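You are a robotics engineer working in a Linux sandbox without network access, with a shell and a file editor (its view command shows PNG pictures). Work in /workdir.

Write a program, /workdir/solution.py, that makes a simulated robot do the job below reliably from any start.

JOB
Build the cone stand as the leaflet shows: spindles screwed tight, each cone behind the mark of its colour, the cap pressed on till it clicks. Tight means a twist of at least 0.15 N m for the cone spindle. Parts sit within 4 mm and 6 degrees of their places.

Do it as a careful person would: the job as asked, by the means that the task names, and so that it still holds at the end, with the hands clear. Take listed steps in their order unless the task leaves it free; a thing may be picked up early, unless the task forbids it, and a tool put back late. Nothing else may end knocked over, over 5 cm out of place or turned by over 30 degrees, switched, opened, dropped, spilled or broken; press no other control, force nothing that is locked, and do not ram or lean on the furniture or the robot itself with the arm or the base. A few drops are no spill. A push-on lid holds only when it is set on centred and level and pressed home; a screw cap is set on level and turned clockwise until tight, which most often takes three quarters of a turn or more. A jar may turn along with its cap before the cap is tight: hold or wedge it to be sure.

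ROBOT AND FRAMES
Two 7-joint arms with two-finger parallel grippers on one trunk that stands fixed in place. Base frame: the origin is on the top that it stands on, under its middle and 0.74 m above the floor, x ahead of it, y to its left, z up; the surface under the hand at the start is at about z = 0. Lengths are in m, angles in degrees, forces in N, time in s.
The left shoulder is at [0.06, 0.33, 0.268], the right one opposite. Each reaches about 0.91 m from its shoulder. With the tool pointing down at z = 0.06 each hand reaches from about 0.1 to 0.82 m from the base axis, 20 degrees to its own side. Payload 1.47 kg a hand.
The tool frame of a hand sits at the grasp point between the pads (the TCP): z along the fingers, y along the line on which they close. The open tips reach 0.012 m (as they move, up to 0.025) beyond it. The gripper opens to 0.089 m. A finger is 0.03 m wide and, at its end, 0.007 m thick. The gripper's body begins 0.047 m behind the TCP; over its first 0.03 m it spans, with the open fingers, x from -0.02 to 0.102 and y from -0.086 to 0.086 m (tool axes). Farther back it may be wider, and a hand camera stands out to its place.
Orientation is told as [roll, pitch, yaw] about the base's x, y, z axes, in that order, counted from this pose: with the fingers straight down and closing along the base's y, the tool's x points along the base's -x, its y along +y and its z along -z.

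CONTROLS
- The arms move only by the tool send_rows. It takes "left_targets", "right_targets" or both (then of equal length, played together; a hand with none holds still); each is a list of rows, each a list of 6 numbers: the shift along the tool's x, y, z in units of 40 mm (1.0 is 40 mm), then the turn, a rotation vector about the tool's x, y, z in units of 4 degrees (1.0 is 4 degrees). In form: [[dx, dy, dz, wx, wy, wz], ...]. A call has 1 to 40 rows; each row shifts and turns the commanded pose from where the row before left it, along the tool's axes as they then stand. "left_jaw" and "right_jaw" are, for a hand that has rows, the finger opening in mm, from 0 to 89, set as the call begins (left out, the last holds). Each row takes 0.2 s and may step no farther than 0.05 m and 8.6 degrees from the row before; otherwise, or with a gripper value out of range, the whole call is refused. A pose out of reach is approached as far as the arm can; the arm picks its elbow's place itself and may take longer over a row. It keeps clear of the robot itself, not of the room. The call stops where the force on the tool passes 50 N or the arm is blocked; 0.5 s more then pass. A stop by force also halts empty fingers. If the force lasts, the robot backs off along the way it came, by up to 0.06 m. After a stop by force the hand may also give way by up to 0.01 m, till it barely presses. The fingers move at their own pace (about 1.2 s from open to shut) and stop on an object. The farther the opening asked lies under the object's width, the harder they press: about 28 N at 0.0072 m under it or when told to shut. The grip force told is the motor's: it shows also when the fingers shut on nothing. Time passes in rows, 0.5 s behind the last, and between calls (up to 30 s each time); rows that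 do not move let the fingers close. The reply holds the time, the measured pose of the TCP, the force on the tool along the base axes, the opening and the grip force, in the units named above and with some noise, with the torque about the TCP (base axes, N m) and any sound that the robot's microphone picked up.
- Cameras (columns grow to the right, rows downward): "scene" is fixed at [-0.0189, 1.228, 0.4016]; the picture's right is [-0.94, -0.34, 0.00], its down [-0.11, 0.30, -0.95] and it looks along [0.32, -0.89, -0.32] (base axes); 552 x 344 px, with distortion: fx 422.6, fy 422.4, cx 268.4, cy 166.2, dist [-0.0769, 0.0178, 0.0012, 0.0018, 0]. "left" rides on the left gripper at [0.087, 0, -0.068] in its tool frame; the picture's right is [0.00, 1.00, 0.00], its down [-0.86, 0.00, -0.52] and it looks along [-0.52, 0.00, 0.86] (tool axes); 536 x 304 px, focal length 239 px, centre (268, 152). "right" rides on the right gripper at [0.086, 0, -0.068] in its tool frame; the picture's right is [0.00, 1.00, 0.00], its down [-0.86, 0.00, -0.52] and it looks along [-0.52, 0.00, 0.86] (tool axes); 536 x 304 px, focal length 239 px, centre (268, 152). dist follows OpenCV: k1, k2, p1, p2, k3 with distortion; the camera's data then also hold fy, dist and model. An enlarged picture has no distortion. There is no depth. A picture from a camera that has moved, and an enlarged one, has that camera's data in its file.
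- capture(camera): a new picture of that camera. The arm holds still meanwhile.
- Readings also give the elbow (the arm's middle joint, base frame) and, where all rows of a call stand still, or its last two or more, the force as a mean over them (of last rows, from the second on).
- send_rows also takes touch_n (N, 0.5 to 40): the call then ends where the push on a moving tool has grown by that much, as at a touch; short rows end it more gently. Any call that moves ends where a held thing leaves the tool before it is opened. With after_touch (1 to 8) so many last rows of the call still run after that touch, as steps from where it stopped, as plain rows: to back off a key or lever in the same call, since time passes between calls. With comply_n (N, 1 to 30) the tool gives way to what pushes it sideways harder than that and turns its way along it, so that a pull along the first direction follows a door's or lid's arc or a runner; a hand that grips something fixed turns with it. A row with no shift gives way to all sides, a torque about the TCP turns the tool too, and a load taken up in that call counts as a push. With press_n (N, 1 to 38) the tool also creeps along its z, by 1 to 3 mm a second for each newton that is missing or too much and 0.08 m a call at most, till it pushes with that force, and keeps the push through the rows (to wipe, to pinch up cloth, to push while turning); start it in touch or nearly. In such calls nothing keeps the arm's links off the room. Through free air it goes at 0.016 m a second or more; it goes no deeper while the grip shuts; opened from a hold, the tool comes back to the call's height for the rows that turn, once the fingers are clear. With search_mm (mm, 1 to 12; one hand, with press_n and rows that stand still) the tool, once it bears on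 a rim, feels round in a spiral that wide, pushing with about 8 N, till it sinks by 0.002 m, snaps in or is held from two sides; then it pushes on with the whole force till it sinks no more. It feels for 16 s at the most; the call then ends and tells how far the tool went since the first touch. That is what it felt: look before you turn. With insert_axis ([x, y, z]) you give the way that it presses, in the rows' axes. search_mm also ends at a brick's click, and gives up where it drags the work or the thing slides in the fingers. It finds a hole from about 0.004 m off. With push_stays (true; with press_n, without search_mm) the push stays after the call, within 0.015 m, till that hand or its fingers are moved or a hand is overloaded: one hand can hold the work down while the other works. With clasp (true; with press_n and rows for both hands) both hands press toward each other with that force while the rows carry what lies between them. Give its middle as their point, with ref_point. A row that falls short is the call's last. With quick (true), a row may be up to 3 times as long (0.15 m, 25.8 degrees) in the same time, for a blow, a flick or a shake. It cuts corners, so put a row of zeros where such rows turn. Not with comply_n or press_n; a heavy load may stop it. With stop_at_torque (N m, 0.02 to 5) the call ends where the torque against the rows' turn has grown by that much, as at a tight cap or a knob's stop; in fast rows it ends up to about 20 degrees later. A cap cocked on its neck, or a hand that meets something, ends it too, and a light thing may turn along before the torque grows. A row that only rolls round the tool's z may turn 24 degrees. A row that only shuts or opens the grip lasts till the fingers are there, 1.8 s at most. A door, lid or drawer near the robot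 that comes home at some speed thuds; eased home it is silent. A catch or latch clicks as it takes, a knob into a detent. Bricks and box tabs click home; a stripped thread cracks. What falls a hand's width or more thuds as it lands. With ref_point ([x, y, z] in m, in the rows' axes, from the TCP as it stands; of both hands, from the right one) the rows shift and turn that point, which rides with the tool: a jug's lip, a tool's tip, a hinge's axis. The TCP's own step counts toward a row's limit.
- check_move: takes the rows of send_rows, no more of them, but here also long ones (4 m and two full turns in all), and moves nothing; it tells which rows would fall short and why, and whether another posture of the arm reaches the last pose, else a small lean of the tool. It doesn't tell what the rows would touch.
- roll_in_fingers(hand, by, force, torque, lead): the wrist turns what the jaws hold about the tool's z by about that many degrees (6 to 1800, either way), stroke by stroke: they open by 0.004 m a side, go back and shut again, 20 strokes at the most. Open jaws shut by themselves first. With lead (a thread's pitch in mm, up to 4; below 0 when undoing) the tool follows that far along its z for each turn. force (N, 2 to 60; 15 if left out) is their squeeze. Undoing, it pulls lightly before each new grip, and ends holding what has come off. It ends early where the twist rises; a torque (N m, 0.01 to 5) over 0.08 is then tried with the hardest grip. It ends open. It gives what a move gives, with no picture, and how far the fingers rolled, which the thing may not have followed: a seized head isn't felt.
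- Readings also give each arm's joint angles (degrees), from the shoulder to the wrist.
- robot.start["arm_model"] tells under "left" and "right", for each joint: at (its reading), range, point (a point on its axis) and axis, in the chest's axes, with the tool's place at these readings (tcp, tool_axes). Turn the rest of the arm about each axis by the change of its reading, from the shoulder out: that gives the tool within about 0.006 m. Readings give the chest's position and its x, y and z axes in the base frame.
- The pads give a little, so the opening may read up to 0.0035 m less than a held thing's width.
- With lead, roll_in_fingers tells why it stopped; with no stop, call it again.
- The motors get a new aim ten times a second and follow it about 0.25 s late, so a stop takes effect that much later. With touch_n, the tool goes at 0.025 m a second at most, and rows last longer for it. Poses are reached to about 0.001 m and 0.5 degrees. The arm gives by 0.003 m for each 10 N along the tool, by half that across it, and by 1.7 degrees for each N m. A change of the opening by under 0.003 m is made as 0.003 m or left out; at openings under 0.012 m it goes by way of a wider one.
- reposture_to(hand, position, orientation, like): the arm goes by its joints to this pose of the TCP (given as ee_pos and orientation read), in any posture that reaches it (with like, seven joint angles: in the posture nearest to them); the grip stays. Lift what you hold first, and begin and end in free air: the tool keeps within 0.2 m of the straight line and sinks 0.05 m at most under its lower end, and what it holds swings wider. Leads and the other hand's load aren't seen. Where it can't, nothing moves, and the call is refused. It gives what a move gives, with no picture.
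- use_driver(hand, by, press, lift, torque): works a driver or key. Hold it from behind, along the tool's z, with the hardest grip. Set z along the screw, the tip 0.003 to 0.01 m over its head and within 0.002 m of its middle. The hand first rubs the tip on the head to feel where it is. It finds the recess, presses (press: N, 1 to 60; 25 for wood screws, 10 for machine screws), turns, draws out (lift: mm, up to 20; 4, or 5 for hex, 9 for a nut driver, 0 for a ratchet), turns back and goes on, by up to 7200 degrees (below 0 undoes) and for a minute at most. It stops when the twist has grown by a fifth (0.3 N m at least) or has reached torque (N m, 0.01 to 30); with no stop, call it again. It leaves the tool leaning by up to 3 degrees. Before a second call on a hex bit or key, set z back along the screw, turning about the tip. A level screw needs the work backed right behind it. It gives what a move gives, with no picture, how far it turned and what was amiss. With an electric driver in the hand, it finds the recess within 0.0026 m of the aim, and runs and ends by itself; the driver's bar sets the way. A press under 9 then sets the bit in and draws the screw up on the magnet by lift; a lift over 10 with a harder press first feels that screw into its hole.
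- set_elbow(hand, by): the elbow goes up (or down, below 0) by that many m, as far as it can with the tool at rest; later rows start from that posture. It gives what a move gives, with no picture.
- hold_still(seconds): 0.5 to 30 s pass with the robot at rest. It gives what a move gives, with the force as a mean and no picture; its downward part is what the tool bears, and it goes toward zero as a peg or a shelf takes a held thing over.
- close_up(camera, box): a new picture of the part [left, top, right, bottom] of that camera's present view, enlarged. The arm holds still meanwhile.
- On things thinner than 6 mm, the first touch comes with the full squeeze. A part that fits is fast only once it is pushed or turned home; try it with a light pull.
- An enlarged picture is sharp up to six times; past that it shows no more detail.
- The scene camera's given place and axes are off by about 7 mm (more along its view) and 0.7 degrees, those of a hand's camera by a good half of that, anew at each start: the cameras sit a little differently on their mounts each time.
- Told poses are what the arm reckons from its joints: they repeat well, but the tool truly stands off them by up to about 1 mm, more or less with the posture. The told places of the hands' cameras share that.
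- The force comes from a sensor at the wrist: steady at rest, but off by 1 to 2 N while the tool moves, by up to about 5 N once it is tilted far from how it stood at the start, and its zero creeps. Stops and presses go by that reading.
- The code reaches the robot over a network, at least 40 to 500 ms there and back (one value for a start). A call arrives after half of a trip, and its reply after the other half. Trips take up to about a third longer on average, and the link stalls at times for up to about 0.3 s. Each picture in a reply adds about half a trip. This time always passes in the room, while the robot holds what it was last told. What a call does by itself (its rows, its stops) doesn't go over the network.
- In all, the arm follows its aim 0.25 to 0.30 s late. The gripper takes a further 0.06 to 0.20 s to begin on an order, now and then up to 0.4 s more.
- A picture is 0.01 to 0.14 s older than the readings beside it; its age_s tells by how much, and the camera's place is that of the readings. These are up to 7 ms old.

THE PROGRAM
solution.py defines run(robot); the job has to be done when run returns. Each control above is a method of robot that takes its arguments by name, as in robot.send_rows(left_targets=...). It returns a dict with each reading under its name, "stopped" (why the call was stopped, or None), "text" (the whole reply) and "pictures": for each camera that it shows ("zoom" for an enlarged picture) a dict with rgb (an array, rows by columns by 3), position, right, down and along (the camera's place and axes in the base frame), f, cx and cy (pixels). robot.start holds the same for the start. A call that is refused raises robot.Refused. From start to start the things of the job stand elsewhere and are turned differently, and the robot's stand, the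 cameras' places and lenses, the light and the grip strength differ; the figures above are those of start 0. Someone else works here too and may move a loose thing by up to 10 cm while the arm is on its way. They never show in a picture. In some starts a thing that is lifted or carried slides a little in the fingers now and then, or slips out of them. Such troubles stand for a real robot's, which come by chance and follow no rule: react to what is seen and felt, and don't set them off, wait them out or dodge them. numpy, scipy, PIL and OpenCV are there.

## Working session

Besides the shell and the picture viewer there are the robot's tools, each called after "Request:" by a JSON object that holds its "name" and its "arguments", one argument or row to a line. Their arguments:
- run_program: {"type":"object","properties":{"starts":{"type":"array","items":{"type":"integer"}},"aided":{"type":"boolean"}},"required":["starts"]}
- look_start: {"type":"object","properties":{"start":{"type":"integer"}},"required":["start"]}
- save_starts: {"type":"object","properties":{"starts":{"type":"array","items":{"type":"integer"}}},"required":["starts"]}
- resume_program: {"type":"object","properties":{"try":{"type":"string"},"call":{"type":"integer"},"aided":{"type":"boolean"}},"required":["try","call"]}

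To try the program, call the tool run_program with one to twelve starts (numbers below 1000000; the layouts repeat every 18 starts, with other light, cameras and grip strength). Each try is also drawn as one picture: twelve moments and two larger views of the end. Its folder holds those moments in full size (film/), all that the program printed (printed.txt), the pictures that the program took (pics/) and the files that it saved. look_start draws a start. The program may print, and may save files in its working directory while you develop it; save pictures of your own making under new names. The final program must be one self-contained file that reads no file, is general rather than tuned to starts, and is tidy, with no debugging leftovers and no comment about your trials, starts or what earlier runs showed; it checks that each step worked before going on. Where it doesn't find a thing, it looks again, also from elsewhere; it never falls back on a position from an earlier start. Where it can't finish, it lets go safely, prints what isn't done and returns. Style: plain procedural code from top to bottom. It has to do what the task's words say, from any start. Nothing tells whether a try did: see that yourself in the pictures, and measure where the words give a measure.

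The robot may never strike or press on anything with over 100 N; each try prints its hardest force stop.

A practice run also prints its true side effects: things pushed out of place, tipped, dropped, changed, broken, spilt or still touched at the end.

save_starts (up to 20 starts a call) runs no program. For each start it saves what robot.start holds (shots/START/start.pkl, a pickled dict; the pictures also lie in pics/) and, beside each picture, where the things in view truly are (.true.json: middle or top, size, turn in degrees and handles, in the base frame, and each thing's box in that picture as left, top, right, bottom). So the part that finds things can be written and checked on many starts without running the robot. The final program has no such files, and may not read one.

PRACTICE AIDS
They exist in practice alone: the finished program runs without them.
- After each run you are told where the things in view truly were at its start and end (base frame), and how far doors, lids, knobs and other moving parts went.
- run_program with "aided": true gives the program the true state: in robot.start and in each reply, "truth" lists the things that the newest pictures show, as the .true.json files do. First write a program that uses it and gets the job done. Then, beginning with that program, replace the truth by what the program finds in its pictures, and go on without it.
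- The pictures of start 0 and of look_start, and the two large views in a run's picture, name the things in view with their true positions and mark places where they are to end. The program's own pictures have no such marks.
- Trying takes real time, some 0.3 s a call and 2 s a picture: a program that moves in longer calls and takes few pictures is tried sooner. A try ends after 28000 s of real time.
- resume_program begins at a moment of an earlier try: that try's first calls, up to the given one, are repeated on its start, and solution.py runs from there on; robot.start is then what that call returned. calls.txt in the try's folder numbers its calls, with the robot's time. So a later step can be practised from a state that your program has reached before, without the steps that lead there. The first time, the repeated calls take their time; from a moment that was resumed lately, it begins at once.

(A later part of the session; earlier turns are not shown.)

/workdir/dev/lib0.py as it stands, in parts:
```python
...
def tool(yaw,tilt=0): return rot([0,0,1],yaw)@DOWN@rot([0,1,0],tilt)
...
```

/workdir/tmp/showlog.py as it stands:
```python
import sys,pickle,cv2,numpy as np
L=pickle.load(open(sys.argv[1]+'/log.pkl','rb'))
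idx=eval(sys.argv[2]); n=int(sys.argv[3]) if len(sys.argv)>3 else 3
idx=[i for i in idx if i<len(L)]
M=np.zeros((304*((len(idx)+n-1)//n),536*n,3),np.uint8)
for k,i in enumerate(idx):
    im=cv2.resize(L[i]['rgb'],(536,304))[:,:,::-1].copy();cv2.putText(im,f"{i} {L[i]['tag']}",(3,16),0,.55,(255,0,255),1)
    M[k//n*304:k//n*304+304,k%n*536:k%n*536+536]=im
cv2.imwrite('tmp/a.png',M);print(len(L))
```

Request:
{"name": "run_program", "arguments": {
  "starts": [1],
  "aided": true
}}

```text
start 1: the program ran to its end; ended at 93 s after 102 calls; force stops 0; side effects: none; picture: runs/007_start1/film.png
truly, at the start (base frame, m): cone dish middle [0.12, 0.804, 0.007], turned -10.0 degrees; thread cone middle [0.363, 0.428, 0.084], turned 1.0 degrees; cone dish middle [0.325, 0.795, 0.007], turned 176.0 degrees; thread cone middle [0.388, 0.586, 0.084], turned 14.0 degrees; lower pole middle [0.385, 0.325, 0.087], turned -90.0 degrees; upper pole middle [0.385, 0.235, 0.094], turned -90.0 degrees; thread guide bar middle [0.376, 0.093, 0.008], turned 3.0 degrees; cone spindle middle [0.27, 0.245, 0.048], turned 20.0 degrees; cone spindle middle [0.33, 0.259, 0.01], turned -102.0 degrees; base foam middle [0.29, -0.095, 0.012], turned 0.0 degrees; latex layer middle [0.29, -0.183, 0.012], turned 0.0 degrees; pocket spring middle [0.355, -0.274, 0.05], turned 70.0 degrees; cone stand base middle [0.225, 0.45, 0.026], turned -90.0 degrees; leaflet middle [0.591, 0.408, 0.133], turned -93.0 degrees
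truly, at the end (base frame, m): cone dish middle [0.12, 0.804, 0.007], turned -10.0 degrees; thread cone middle [0.363, 0.428, 0.084], turned 1.0 degrees; cone dish middle [0.325, 0.795, 0.007], turned 176.0 degrees; thread cone middle [0.388, 0.586, 0.084], turned 14.0 degrees; lower pole middle [0.385, 0.325, 0.087], turned -90.0 degrees; upper pole middle [0.385, 0.235, 0.094], turned -90.0 degrees; thread guide bar middle [0.376, 0.093, 0.008], turned 3.0 degrees; cone spindle middle [0.27, 0.245, 0.048], turned 20.0 degrees; cone spindle middle [0.33, 0.259, 0.01], turned -102.0 degrees; pole cap middle [0.109, 0.26, 0.009], turned 4.0 degrees; base foam middle [0.29, -0.095, 0.012], turned 0.0 degrees; latex layer middle [0.29, -0.183, 0.012], turned 0.0 degrees; pocket spring middle [0.355, -0.274, 0.05], turned 70.0 degrees; cone stand base middle [0.225, 0.45, 0.026], turned -90.0 degrees; leaflet middle [0.591, 0.408, 0.133], turned -93.0 degrees
4, 84.0, 19.2] err [ 0.0819 -0.4     0.041 ] t 68.4 
repost left [0.3403 0.2097 0.3565] like [ 23. -33.   0. 126.   0.  87. -22.] q [22.6, -33.3, 0.3, 126.0, 0.3, 87.4, -22.1] err [-0.7686  0.1686 -0.0709] t 71.4 
move left [0.3  0.55 0.4 ] err [ 1.3 -0.4  0.8] [ 0.2 -0.4  0. ] q [0.2, -33.2, -28.1, 114.1, -15.0, 95.3, -25.4] F [0.0, -0.1, 0.3] gap 0.0888 t 76.1 
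repost right [0.3483 0.093  0.2766] like [ 53.   7.   3. 101.  -0.  72.  56.] q [51.0, 6.6, 5.1, 101.0, -0.8, 72.4, 56.1] err [ 0.0596 -0.2     0.3654] t 80.6 
repost right [0.376  0.0653 0.2766] like [ 56.   6.  -5. 102.   0.  72. -39.] q [52.3, 5.7, -1.0, 102.1, 0.2, 72.4, -38.6] err [-0.2     0.5596 -0.3346] t 84.7 
move right [0.3 0.  0.4] err [-0.1 -0.8  0. ] [ 0.1 -0.2  0. ] q [59.3, -12.2, -4.6, 101.5, -0.9, 90.7, -35.0] F [-0.1, -0.3, 0.1] gap 0.0888 t 87.4 
repost right [0.3612 0.0583 0.2343] like [ 49.  -6.  -5. 130.  35.  44. 101.] q [43.5, -6.4, 0.4, 129.9, 36.6, 44.6, 100.1] err [-0.0594  0.214   0.2258] t 90.9 
............................................................................................................................................................................................................................................................................................................................................................................................................................................................................................................................................................................................................................................................................................................................................................................................................................................................................................................................................................................................................................................................................................................................................................................................................................................................................................................................................................................................................................................................................................................................................................
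```

```bash
cd /workdir; d=$(ls -d runs/* | tail -1); echo $d; grep -E "refused|Error|\|" $d/printed.txt; python3 tmp/showlog.py $d "[0,1,5,10,11,12,20,21,23,25,26,27,28,31,32]"; cp tmp/a.png tmp/b.png;  python3 tmp/showlog.py $d "range(33,54)"
```

```text
runs/007_start1
54
54
```

View /workdir/tmp/b.png

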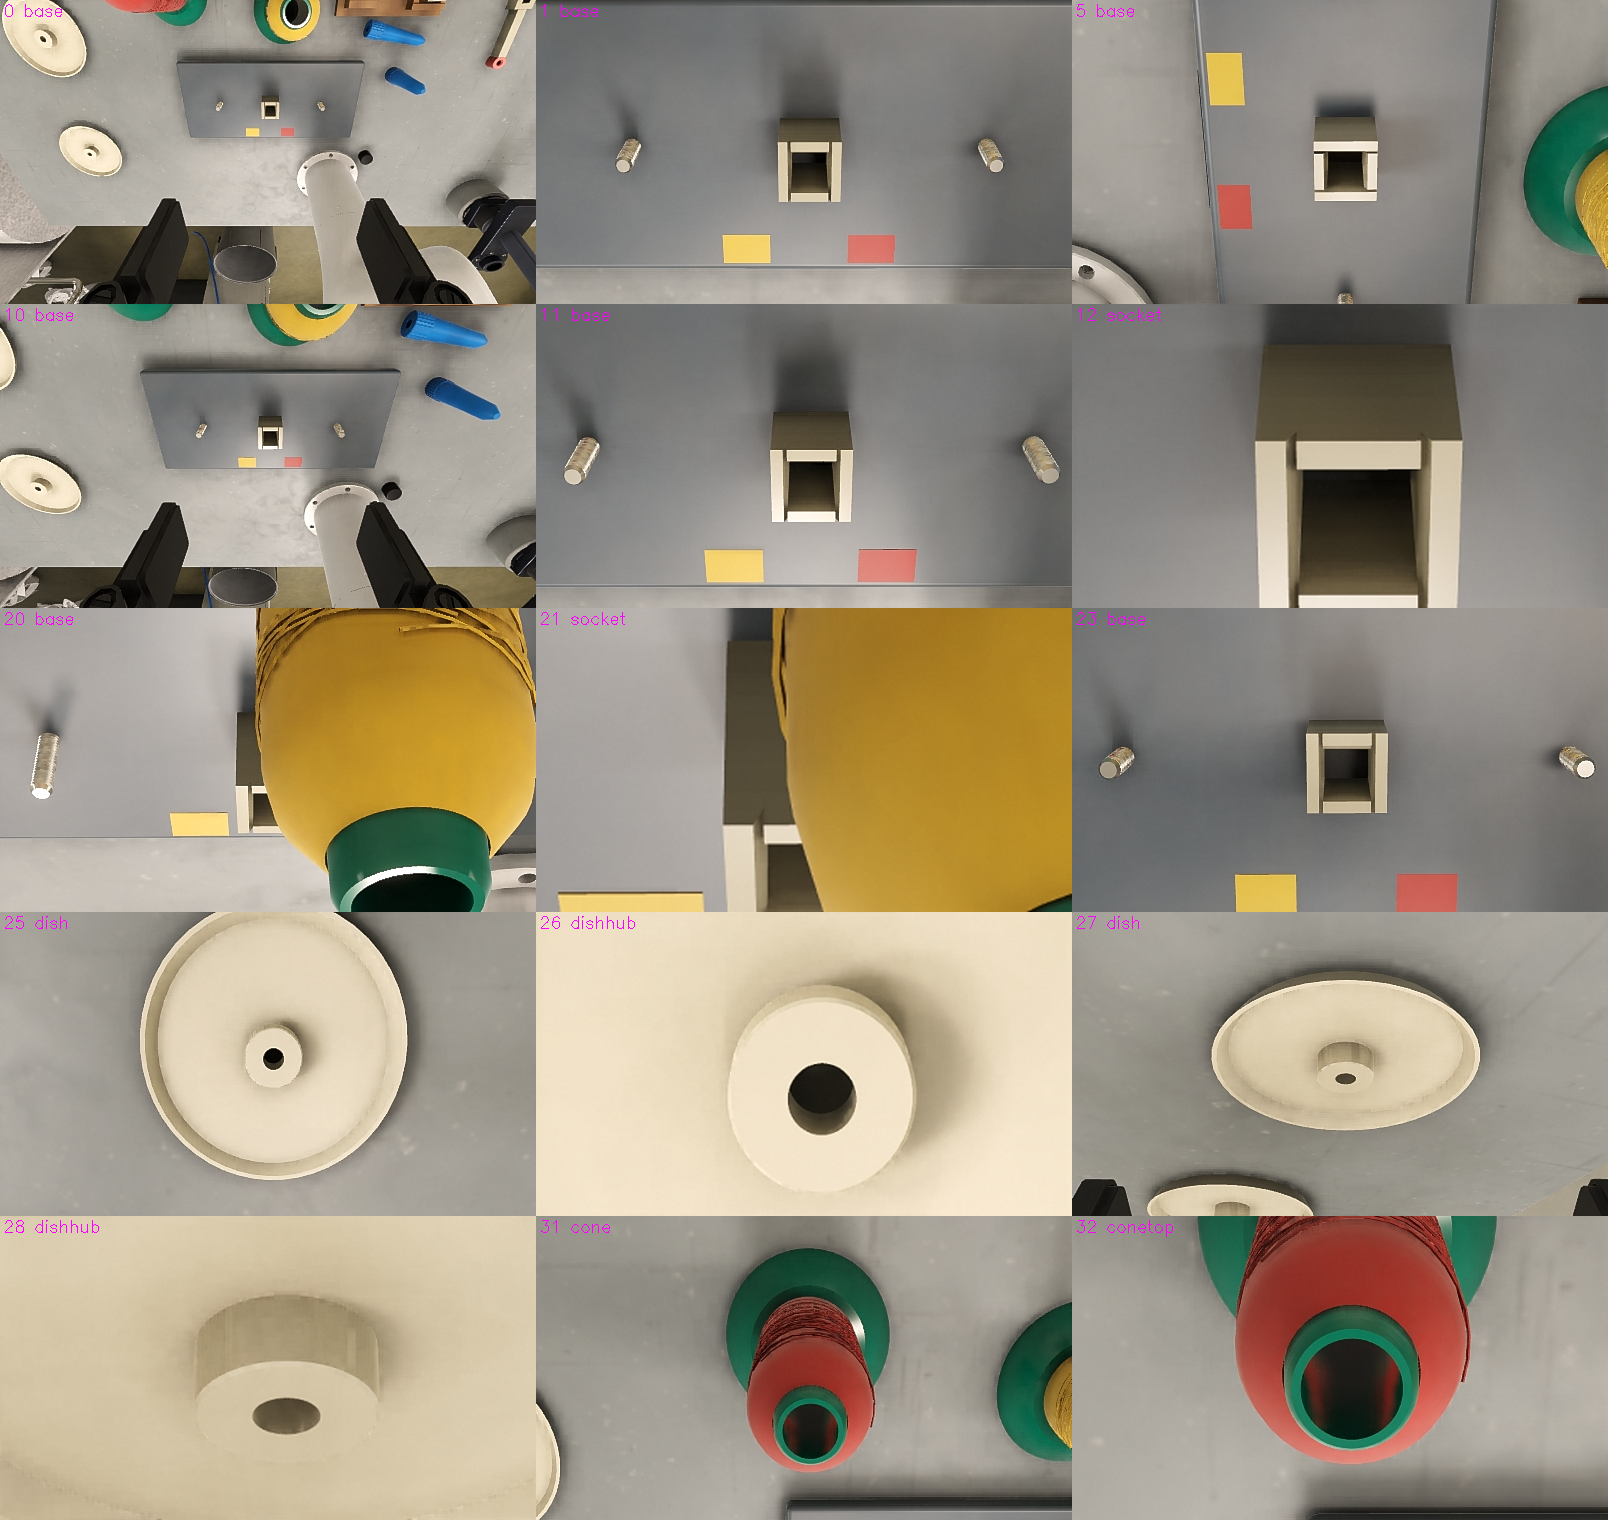

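View /workdir/tmp/a.png

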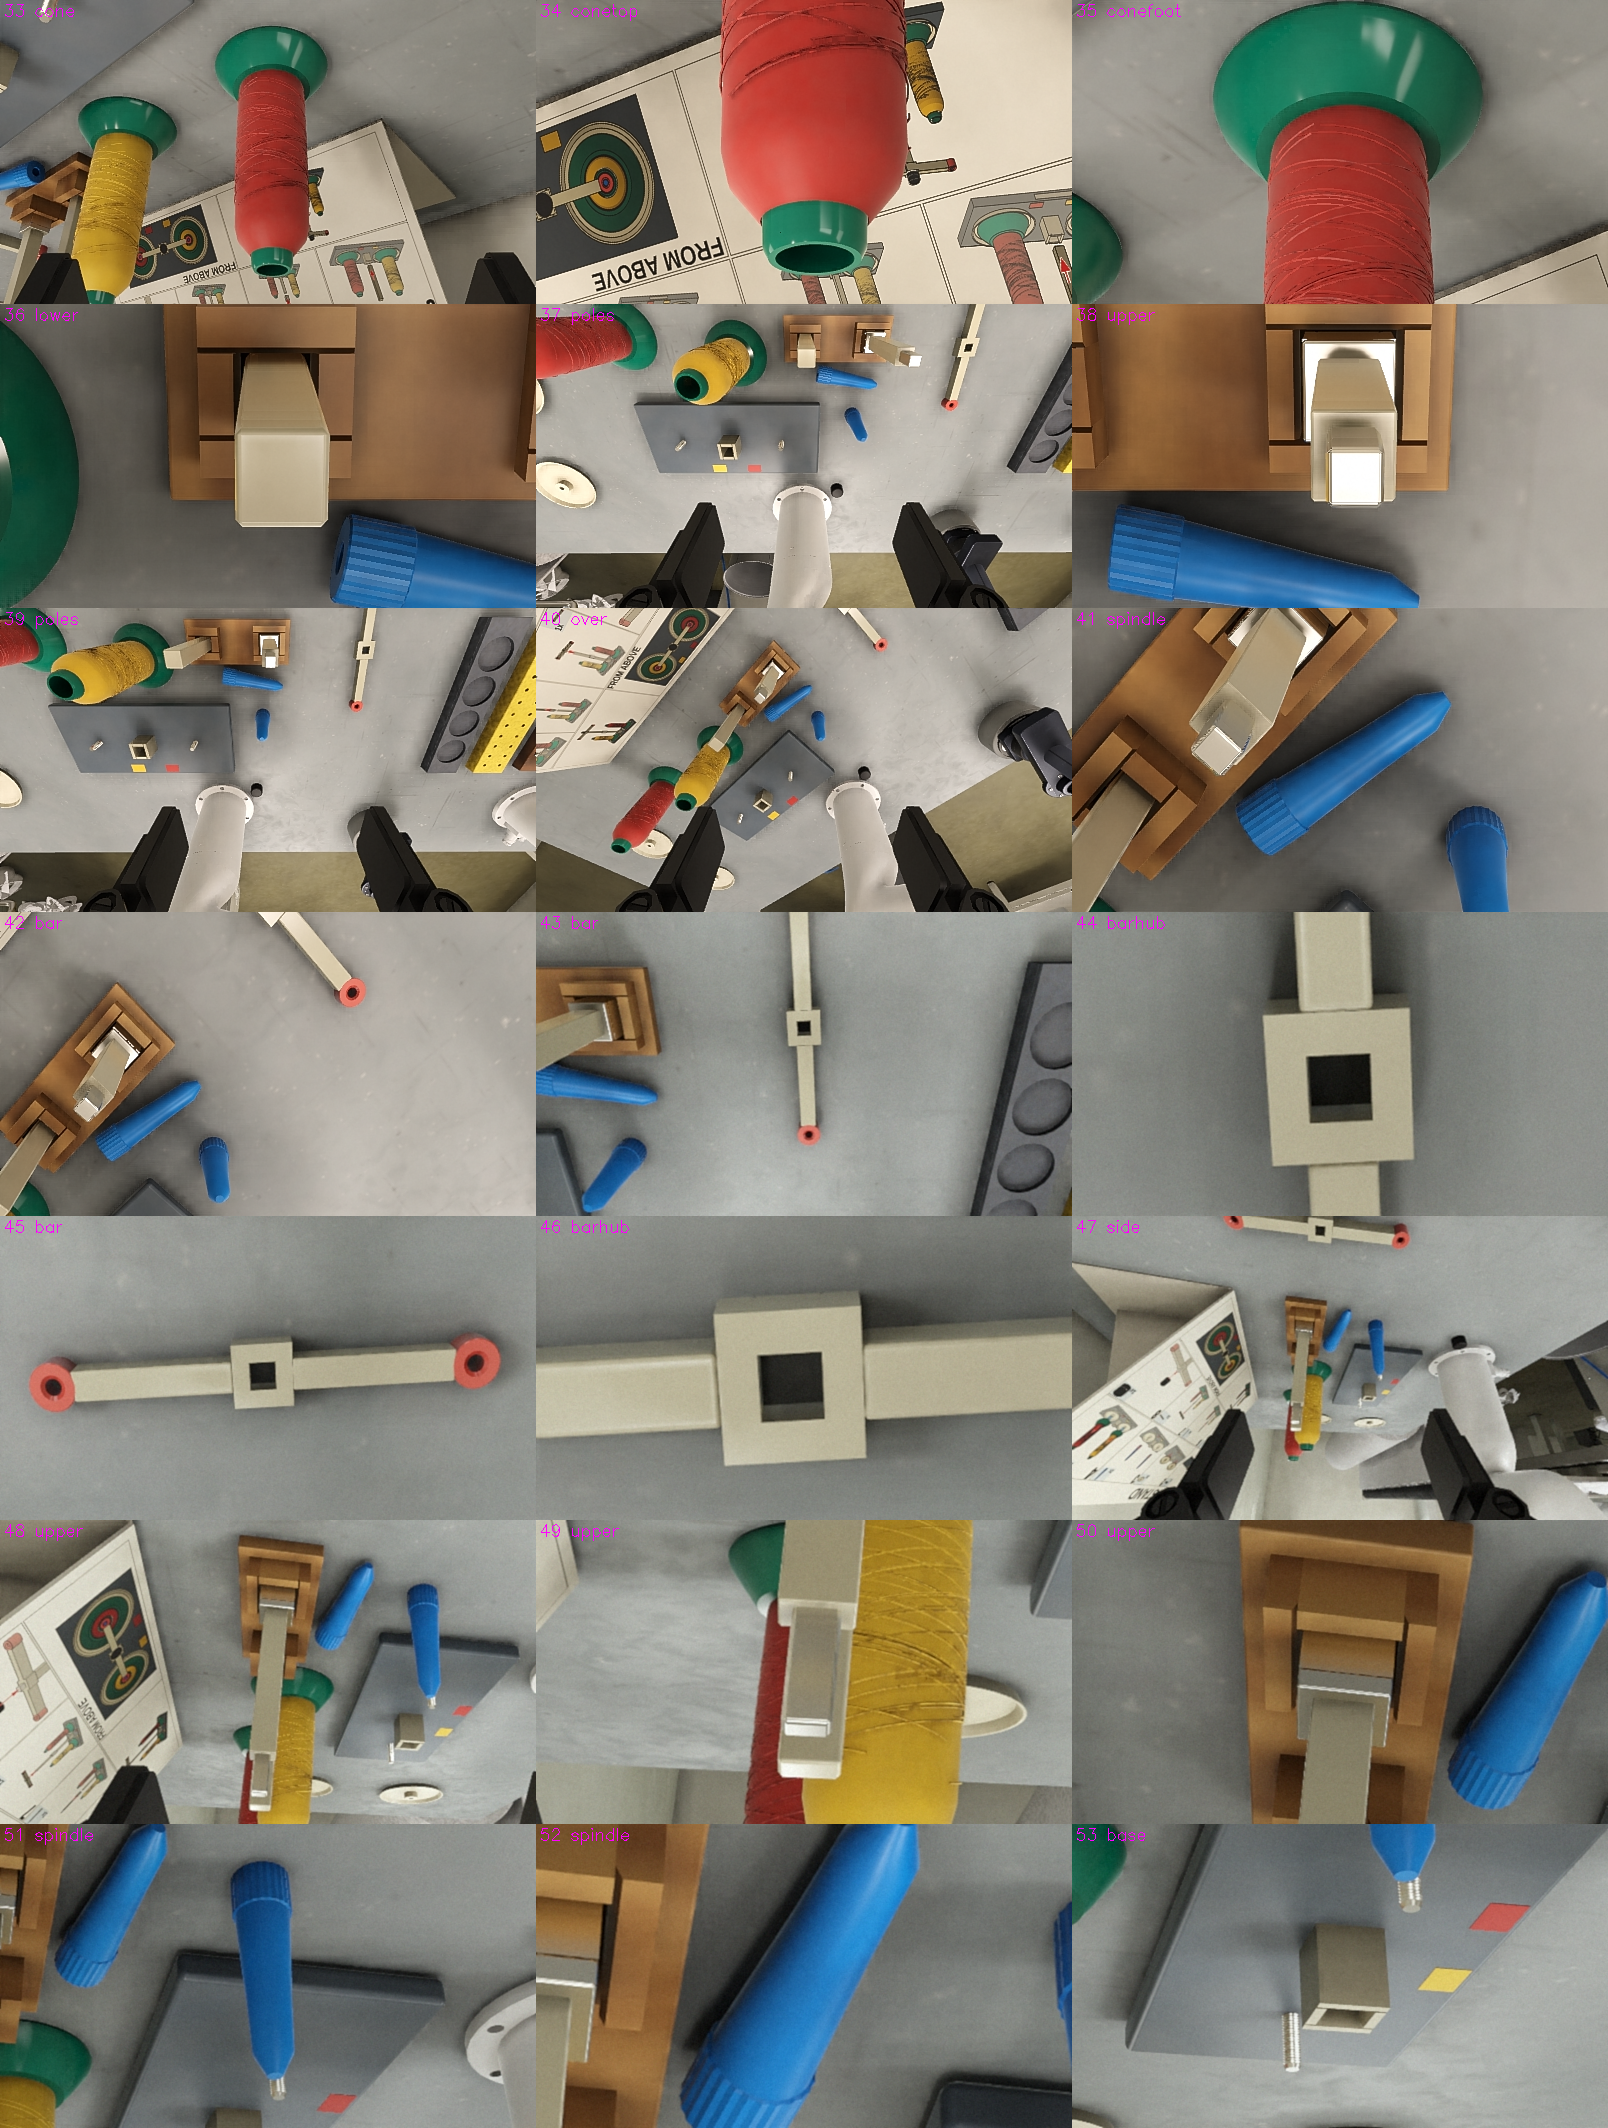

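```bash
cd /workdir
cat > dev/fit0.py <<'E'
import numpy as np, cv2, pickle
from scipy.spatial.transform import Rotation as Rot
from scipy.spatial import ConvexHull
from scipy.optimize import least_squares
np.set_printoptions(precision=4,suppress=True,linewidth=200)
def view(c,fix=np.zeros(6)):
    A=np.array([c['right'],c['down'],c['along']],float);U,_,V=np.linalg.svd(A);A=U@V
    return dict(C=c['position']+fix[:3]@A,A=Rot.from_rotvec(fix[3:]).as_matrix()@A,f=c['f'],c=np.array([c['cx'],c['cy']])-.5,rgb=c['rgb'])
def proj(v,X):
    D=(np.asarray(X)-v['C'])@v['A'].T
    return v['c']+v['f']*D[...,:2]/D[...,2:]
def back(v,uv,z):
    d=np.concatenate([(np.asarray(uv,float)-v['c'])/v['f'],np.ones(np.shape(uv)[:-1]+(1,))],-1)@v['A']
    return v['C']+d*((z-v['C'][2])/d[...,2:])
def box(x,y,z0,z1,cx=0,cy=0): return np.array([[cx+a*x/2,cy+b*y/2,z] for a in(-1,1) for b in(-1,1) for z in {0:z0,1:z1}.values()])
def lathe(prof,cx=0,cy=0,n=48):
    a=np.arange(n)*2*np.pi/n
    return np.vstack([np.stack([cx+r*np.cos(a),cy+r*np.sin(a),0*a+z],1) for r,z in prof])
def measure(v,X,w,rng,occl=(),step=5):
    uv=proj(v,X);i=cv2.convexHull(uv.astype(np.float32),returnPoints=False)[:,0];j=np.roll(i,-1)
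    e=uv[j]-uv[i];l=np.linalg.norm(e,axis=1);cum=np.r_[0,np.cumsum(l)]
    s=np.linspace(0,cum[-1],int(np.clip(cum[-1]/step,12,150)),endpoint=False)+1e-3
    k=np.minimum(np.searchsorted(cum,s)-1,len(l)-1);t=(s-cum[k])/l[k];i,j=i[k],j[k]
    P=X[i]*(1-t[:,None])+X[j]*t[:,None];p=proj(v,P);tn=e[k]/l[k,None];n=np.stack([tn[:,1],-tn[:,0]],1)
    n*=np.sign(((p-uv.mean(0))*n).sum(1))[:,None]
    ok=(p>4).all(1)&(p<np.array(v['rgb'].shape[1::-1])-5).all(1)
    for O in occl:
        hl=cv2.convexHull(proj(v,O).astype(np.float32))
        ok&=np.array([cv2.pointPolygonTest(hl,(float(a),float(b)),True)<-2 for a,b in p])
    R=int(max(3,rng*v['f']/np.linalg.norm(P.mean(0)-v['C'])))
    o=np.arange(-R-1,R+2)
    if 'sm' not in v: v['sm']=cv2.GaussianBlur(v['rgb'].astype(np.float32),(0,0),.8)
    g=(p[:,None]+o[None,:,None]*n[:,None]).astype(np.float32)
    prof=cv2.remap(v['sm'],g[...,0],g[...,1],cv2.INTER_LINEAR,borderMode=cv2.BORDER_REPLICATE)
    d=(prof[:,:-2]-prof[:,2:])/2
    r=np.linalg.norm(d,axis=2)/1.7 if w is None else d@np.array(w,np.float32)
    m=(r[:,1:-1]*np.exp(-.5*(o[2:-2]/R)**2)*((r[:,1:-1]>=r[:,2:])&(r[:,1:-1]>=r[:,:-2]))).argmax(1)+1;a=np.arange(len(m))
    r0,r1,r2=r[a,m-1],r[a,m],r[a,m+1]
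    off=o[1:-1][m]+np.clip(.5*(r0-r2)/np.minimum(r0-2*r1+r2,-1e-6),-1,1)
    ok&=(r1>2)&(r1>=r0)&(r1>=r2)
    return i[ok],j[ok],t[ok,None],n[ok],(p+n*off[:,None])[ok]
def fit(x0,sig,views,parts,rngs=(.004,.002,.001,.0007),show=None,quiet=False):
    x=np.array(x0,float);sig=np.array(sig,float)
    for rng in rngs:
        V=views(x);PT=parts(x)
        M=[(a,b,measure(v,X,w,rng,[PT[o][0] for o in oc])) for a,v in enumerate(V) for b,(X,w,oc) in enumerate(PT) if not isinstance(w,str)]
        def res(y,split=False):
            xx=x0+y*sig;V=views(xx);PT=parts(xx);r=[]
            for a,b,(i,j,t,n,p) in M:
                P=PT[b][0][i]*(1-t)+PT[b][0][j]*t
                r.append(((proj(V[a],P)-p)*n).sum(1)*np.linalg.norm(P-V[a]['C'],axis=1)/V[a]['f']/(rng/5))
            return r if split else np.r_[np.concatenate(r),y*.3]
        s=least_squares(res,(x-x0)/sig,loss='cauchy',max_nfev=12);x=x0+s.x*sig
    r=res(s.x,True)
    if not quiet: print('resid mm per view',np.array([np.median(np.abs(np.concatenate([q for q,m in zip(r,M) if m[0]==a]+[[0]])))*rng/5*1e3 for a in range(len(V))]).round(2))
    if show is not None:
        V=views(x);PT=parts(x);ims=[]
        for a in show:
            im=V[a]['rgb'].copy()
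            for X,w,oc in PT: cv2.polylines(im,[(cv2.convexHull(proj(V[a],X).astype(np.float32))*16).astype(np.int32)],True,(255,0,255),1,cv2.LINE_AA,4)
            ims.append(cv2.resize(im,(536,304)))
        while len(ims)%3: ims.append(0*ims[0])
        cv2.imwrite('tmp/a.png',np.vstack([np.hstack(ims[k:k+3]) for k in range(0,len(ims),3)])[:,:,::-1])
    return x
def place(X,x,y,yaw,z=0): return X@Rot.from_rotvec([0,0,yaw]).as_matrix().T+[x,y,z]
def blob(c,w,thr):
    im=c['rgb'].astype(np.float32);m=((im@np.array(w,np.float32))/(im.sum(2)+20)>thr).astype(np.uint8)
    n,l,st,ce=cv2.connectedComponentsWithStats(m)
    return [(ce[k],st[k,4]) for k in range(1,n) if st[k,4]>30]
E
cat > tmp/m1.py <<'E'
exec(open('dev/fit0.py').read())
L=pickle.load(open('runs/007_start1/log.pkl','rb'))
ids=[1,3,5,7,9,11,14,17,23]
for i in range(0,54,4):
    c=L[i];r=c['reading'];h=c['cam'];R=Rot.from_euler('xyz',r[h+'_orientation'],degrees=True).as_matrix()@np.diag([-1,1,-1])
    print(i,h,(R.T@(c['position']-r[h+'_ee_pos'])*1e3).round(1),R.T@c['along'],R.T@c['right'])
obs=[]
for i in ids:
    v=view(L[i]);o=[]
    for nm,w,thr in (('y',[.5,.5,-1],.15),('r',[1,-1,0],.15)):
        B=[(back(v,u,.016),u) for u,a in blob(L[i],w,thr)]
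        tgt=np.array([.17,.48 if nm=='y' else .42,.016])
        b=min(B,key=lambda b:np.linalg.norm(b[0]-tgt));o.append(b[1]);print(i,nm,b[0],end=' ')
    print();obs.append(o)
E
python3 tmp/m1.py
```

```text
0 left [ 86.    0.2 -68.5] [-0.516  -0.0003  0.8566] [-0.0001  1.      0.0004]
4 left [ 86.4  -0.5 -68.3] [-0.517   0.0016  0.856 ] [ 0.0008  1.     -0.0013]
8 left [ 86.5   0.8 -68.5] [-0.518  -0.0006  0.8554] [-0.0005  1.      0.0006]
12 left [ 85.9   0.2 -68.3] [-0.5162 -0.0009  0.8564] [0.0003 1.     0.0013]
16 left [ 86.3   0.4 -68.4] [-0.5173 -0.0001  0.8558] [0.001  1.     0.0007]
20 left [ 85.5  -0.2 -68.3] [-0.5159 -0.0001  0.8567] [0.     1.     0.0002]
24 left [ 86.    0.1 -68.7] [-0.5158 -0.0002  0.8568] [-0.0004  1.      0.0001]
28 left [ 86.9   0.1 -68.7] [-0.5184  0.0013  0.8552] [ 0.0011  1.     -0.0008]
32 left [ 85.8   0.2 -68.3] [-0.5156 -0.0001  0.8568] [0.0003 1.     0.0002]
36 left [ 85.9  -0.  -68.4] [-0.5159  0.0002  0.8566] [0.0012 1.     0.0005]
40 left [ 86.3   0.5 -68.6] [-0.5163 -0.0006  0.8564] [0.0016 1.     0.0016]
44 right [ 85.4  -0.1 -66.6] [-0.5168 -0.0003  0.856 ] [0.0004 1.     0.0005]
48 right [ 85.5   0.3 -66.6] [-0.5171 -0.0001  0.8559] [0.0004 0.9999 0.0003]
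52 right [ 85.5   0.3 -66.6] [-0.5171 -0.0001  0.8559] [0.0004 1.     0.0003]
1 y [0.1682 0.479  0.016 ] 1 r [0.1686 0.4156 0.016 ] 
3 y [0.1708 0.4783 0.016 ] 3 r [0.1708 0.4152 0.016 ] 
5 y [0.1731 0.4798 0.016 ] 5 r [0.1732 0.4166 0.016 ] 
7 y [0.1672 0.4816 0.016 ] 7 r [0.1671 0.4183 0.016 ] 
9 y [0.1676 0.484  0.016 ] 9 r [0.1676 0.4209 0.016 ] 
11 y [0.1682 0.479  0.016 ] 11 r [0.1684 0.4157 0.016 ] 
14 y [0.1706 0.4782 0.016 ] 14 r [0.1707 0.4153 0.016 ] 
17 y [0.1673 0.4814 0.016 ] 17 r [0.1673 0.4184 0.016 ] 
23 y [0.1697 0.4791 0.016 ] 23 r [0.1696 0.416  0.016 ] 
```

```bash
cd /workdir; cat > tmp/m2.py <<'E'
exec(open('dev/fit0.py').read())
L=pickle.load(open('runs/007_start1/log.pkl','rb'))
ids=[1,3,5,7,9,11,14,17,23]
def fromtcp(c):
    r=c['reading'];h=c['cam'];R=Rot.from_euler('xyz',r[h+'_orientation'],degrees=True).as_matrix()@np.diag([-1,1,-1]);a=np.radians(31.15)
    return dict(c,position=r[h+'_ee_pos']+R@[.0866,0,-.0683],right=R[:,1],down=R@[-np.cos(a),0,-np.sin(a)],along=R@[-np.sin(a),0,np.cos(a)])
Y=[.5,.5,-1]
def parts(x):
    bx,by,yaw,zt,my,mx,mw,mh,so,sz,sx,sr,st=x[6:19]
    P=lambda X:place(X,bx,by,yaw)
    return [(P(box(mw,mh,zt,zt,-mx,my)),Y,[]),(P(box(mw,mh,zt,zt,mx,my)),[1,-.5,-.5],[]),(P(box(so,so,zt,sz)),None,[]),
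      (P(lathe([(sr,zt),(sr,st-.001),(sr-.001,st)],-sx)),None,[]),(P(lathe([(sr,zt),(sr,st-.001),(sr-.001,st)],sx)),None,[])]
for mode in (lambda c:c,fromtcp):
    C=[mode(L[i]) for i in ids]
    obs=[]
    for c in C:
        v=view(c);o=[]
        for nm,w,thr in (('y',Y,.15),('r',[1,-1,0],.15)):
            tgt=np.array([.17,.48 if nm=='y' else .42,.016])
            o.append(min([u for u,a in blob(c,w,thr)],key=lambda u:np.linalg.norm(back(v,u,.016)-tgt)))
        obs.append(o)
    f=lambda x:np.r_[np.concatenate([(proj(view(c,x[:6]),x[6:].reshape(2,3))-o).ravel()/c['f']*.3e3 for c,o in zip(C[:-1],obs)]),x[:3]/.004*.1,x[3:6]/.007*.1]
    s=least_squares(f,np.r_[np.zeros(6),.17,.48,.016,.17,.42,.016]);print(s.x,s.fun.round(2))
    x0=np.r_[s.x[:6],.225,.45,-np.pi/2,.016,-.055,.0315,.024,.016,.028,.052,.082,.004,.042]
    sig=np.r_[[.004]*3,[.007]*3,.003,.003,.01,[.003]*10]
    x=fit(x0,sig,lambda x:[view(c,x[:6]) for c in C],parts,(.005,.004,.002,.001,.0007),show=[0,2,5])
    print(x[:3]*1e3,np.degrees(x[3:6]),x[6:]*1e3)
E
python3 tmp/m2.py
```

```text
[-0.0023 -0.0041 -0.0007  0.0026  0.0013 -0.0009  0.1702  0.482   0.013   0.1702  0.4185  0.0129] [-0.04 -0.06 -0.19  0.12 -0.03 -0.    0.04 -0.04  0.01  0.11  0.01  0.11  0.22  0.    0.12 -0.03 -0.07 -0.05 -0.09 -0.17 -0.1  -0.03 -0.33  0.04  0.06 -0.14  0.2  -0.07  0.07  0.17  0.13  0.05 -0.06
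 -0.1  -0.02  0.04  0.02 -0.01]
resid mm per view [0.14 0.05 0.06 0.17 0.09 0.08 0.25 0.07 0.04]
[-2.4187 -1.2518 -8.0817] [ 0.2344  0.0458 -0.0078] [  224.7874   450.2389 -1570.4907    19.4104   -54.8823    31.9343    24.107     16.1341    28.057     53.2236    85.0038     3.8928    43.4948]
[-0.0024 -0.0033 -0.0042  0.0042 -0.0009  0.0062  0.1698  0.4816  0.0147  0.1703  0.4176  0.0147] [-0.02 -0.29 -0.11 -0.07 -0.15 -0.02 -0.02 -0.06  0.08  0.23  0.14  0.24 -0.03  0.01 -0.09 -0.01  0.11  0.11  0.12 -0.05 -0.13 -0.2  -0.43 -0.1  -0.07  0.1   0.07  0.1   0.24  0.04  0.28 -0.03 -0.06
 -0.08 -0.11  0.06 -0.01  0.09]
resid mm per view [0.13 0.09 0.18 0.07 0.06 0.14 0.07 0.12 0.04]
[-2.2093 -1.2248 -7.2574] [0.1755 0.0021 0.2188] [  225.0225   449.9147 -1566.6508    18.556    -54.9465    31.9575    24.1233    16.1663    28.0359    52.5424    84.979      3.913     42.5676]
```

View /workdir/tmp/a.png

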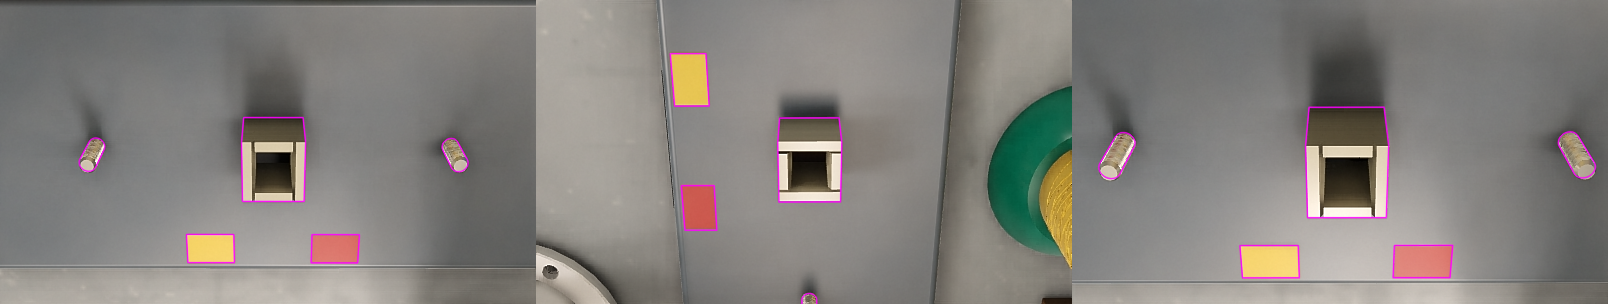

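```bash
cd /workdir
cat >> dev/fit0.py <<'E'
def fromtcp(c):
    r=c['reading'];h=c['cam'];R=Rot.from_euler('xyz',r[h+'_orientation'],degrees=True).as_matrix()@np.diag([-1,1,-1]);a=np.radians(31.15)
    return dict(c,position=r[h+'_ee_pos']+R@[.0866,0,-.0683],right=R[:,1],down=R@[-np.cos(a),0,-np.sin(a)],along=R@[-np.sin(a),0,np.cos(a)])
E
cat > tmp/m3.py <<'E'
exec(open('dev/fit0.py').read())
L=[fromtcp(c) for c in pickle.load(open('runs/007_start1/log.pkl','rb'))]
fx=np.r_[-2.2e-3,-1.25e-3,-6.7e-3,np.radians([.18,0,.1])]
V=lambda ids,f=fx:(lambda x,vs=[view(L[i],f) for i in ids]:vs)
G=[-1,1,0];Rd=[1,-1,0];Bl=[-1,0,1];Dk=[-.33]*3;Br=[.33]*3
out=[]
def keep(): out.append(cv2.imread('tmp/a.png'))
# dish: per-view shift
def parts(x): return [(lathe([(x[2],x[3])],*x[:2]),Br,[]),(lathe([(x[4],x[5])],*x[:2]),Dk,[]),(lathe([(x[6],x[7]),(x[6],x[5])],*x[:2]),None,[])]
print('dish',fit([.12,.804,.0575,.012,.0045,.014,.012,.003],[.003]*8,V([25,26,27,28,29,30]),parts,(.003,.002,.001,.0007),show=[0,2,3])*1e3);keep()
def parts(x):
    c=x[:2];return [(lathe([(x[2],0),(x[2],x[3]),(x[4],x[5])],*c),G,[1]),(lathe([(x[6],x[5]),(x[7],x[8]),(x[9],x[10]),(x[11],x[12])],*c),Rd,[2]),(lathe([(x[13],x[12]),(x[13],x[14]-.001),(x[13]-.001,x[14])],*c),G,[]),(lathe([(x[15],x[14])],*c),Dk,[])]
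print('cone',fit([.388,.586,.047,.003,.033,.025,.028,.026,.135,.022,.15,.015,.158,.013,.168,.01],[.003]*16,V([31,32,33,34,35]),parts,(.004,.003,.002,.001),show=[0,2,3])*1e3);keep()
def parts(x): return [(place(box(x[3],x[3],x[4],x[4]),*x[:3]),None,[])]
print('lower',fit([.385,.325,0,.016,.162],[.003,.003,.02,.002,.0001],V([36]),parts,(.003,.002,.001))*1e3)
def parts(x): return [(place(box(x[3],x[3],.176,.176),*x[:3]),Br,[]),(place(box(.016,.016,x[4],x[4]),*x[:3]),None,[0]),(place(box(.024,.024,x[5],x[5]),*x[:3]),None,[1])]
print('upper',fit([.385,.235,0,.009,.15,.045],[.003,.003,.02,.002,.005,.005],V([38,41]),parts,(.003,.002,.001),show=[0,1])*1e3);keep()
def parts(x):
    Rm=Rot.from_rotvec([0,0,x[2]]).as_matrix()@Rot.from_rotvec([0,np.pi/2+.065,0]).as_matrix();o=[x[0],x[1],.012]
    return [(lathe([(.012,0),(.012,x[3])])@Rm.T+o,Bl,[1]),(lathe([(x[4],x[3]),(x[5],x[6]),(x[7],.095)])@Rm.T+o,Bl,[0])]
print('spindle',fit([.34,.305,np.radians(-102),.017,.011,.007,.085,.003],[.004,.004,.05]+[.003]*5,V([41,42]),parts,(.006,.004,.002,.001),show=[0,1])*1e3);keep()
def parts(x): return [(place(X,*x[:3]),w,[]) for X,w in ((box(.024,.024,0,x[8]),Br),(box(x[3],x[3],x[8],x[8]),Dk),(lathe([(x[4],0),(x[4],x[6])],x[5]),Rd),(lathe([(x[4],0),(x[4],x[6])],-x[5]),Rd),(box(.06,x[7],0,x[6],.045),Br),(box(.06,x[7],0,x[6],-.045),Br))]
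x=fit(np.r_[.376,.093,.052,.0105,.0095,.085,.014,.012,.016,np.zeros(6)],[.001,.001,.02]+[.002]*5+[.0001]+[.004]*3+[.007]*3,lambda x:[view(L[i],x[9:]) for i in (43,44,45,46)],parts,(.006,.004,.002,.001,.0007),show=[0,1,2]);print('bar',x*1e3);keep()
cv2.imwrite('tmp/a.png',np.vstack(out))
E
python3 tmp/m3.py
```

```text
resid mm per view [0.17 0.15 0.14 0.22 0.06 0.11]
dish [120.0424 803.9132  57.7836   9.3486   4.48    14.3015  12.1817   3.1177]
resid mm per view [0.22 0.15 0.26 0.15 0.21]
cone [388.3756 586.1597  45.7132   4.8217  29.918   25.9837  25.9848  26.2086 135.7474  23.7167 153.3644  13.7847 164.7203  13.4172 174.9574   9.8218]
resid mm per view [0.05]
lower [383.8986 324.4542  -0.9272  14.8674 162.011 ]
resid mm per view [0.13 0.13]
upper [384.1497 234.726    1.4845   8.5642 153.1816  40.8088]
resid mm per view [0.09 0.11]
spindle [  337.6864   306.3194 -1765.5145    19.8344    10.9033     7.6297    85.4829     2.7637]
resid mm per view [0.19 0.09 0.07 0.05]
bar [ 374.5758   92.3486   48.1902   10.5385    9.9506   89.3909    2.021    12.2056   15.9538    3.0989   59.1333   15.9491 -181.1938    7.0713    1.3552]
```

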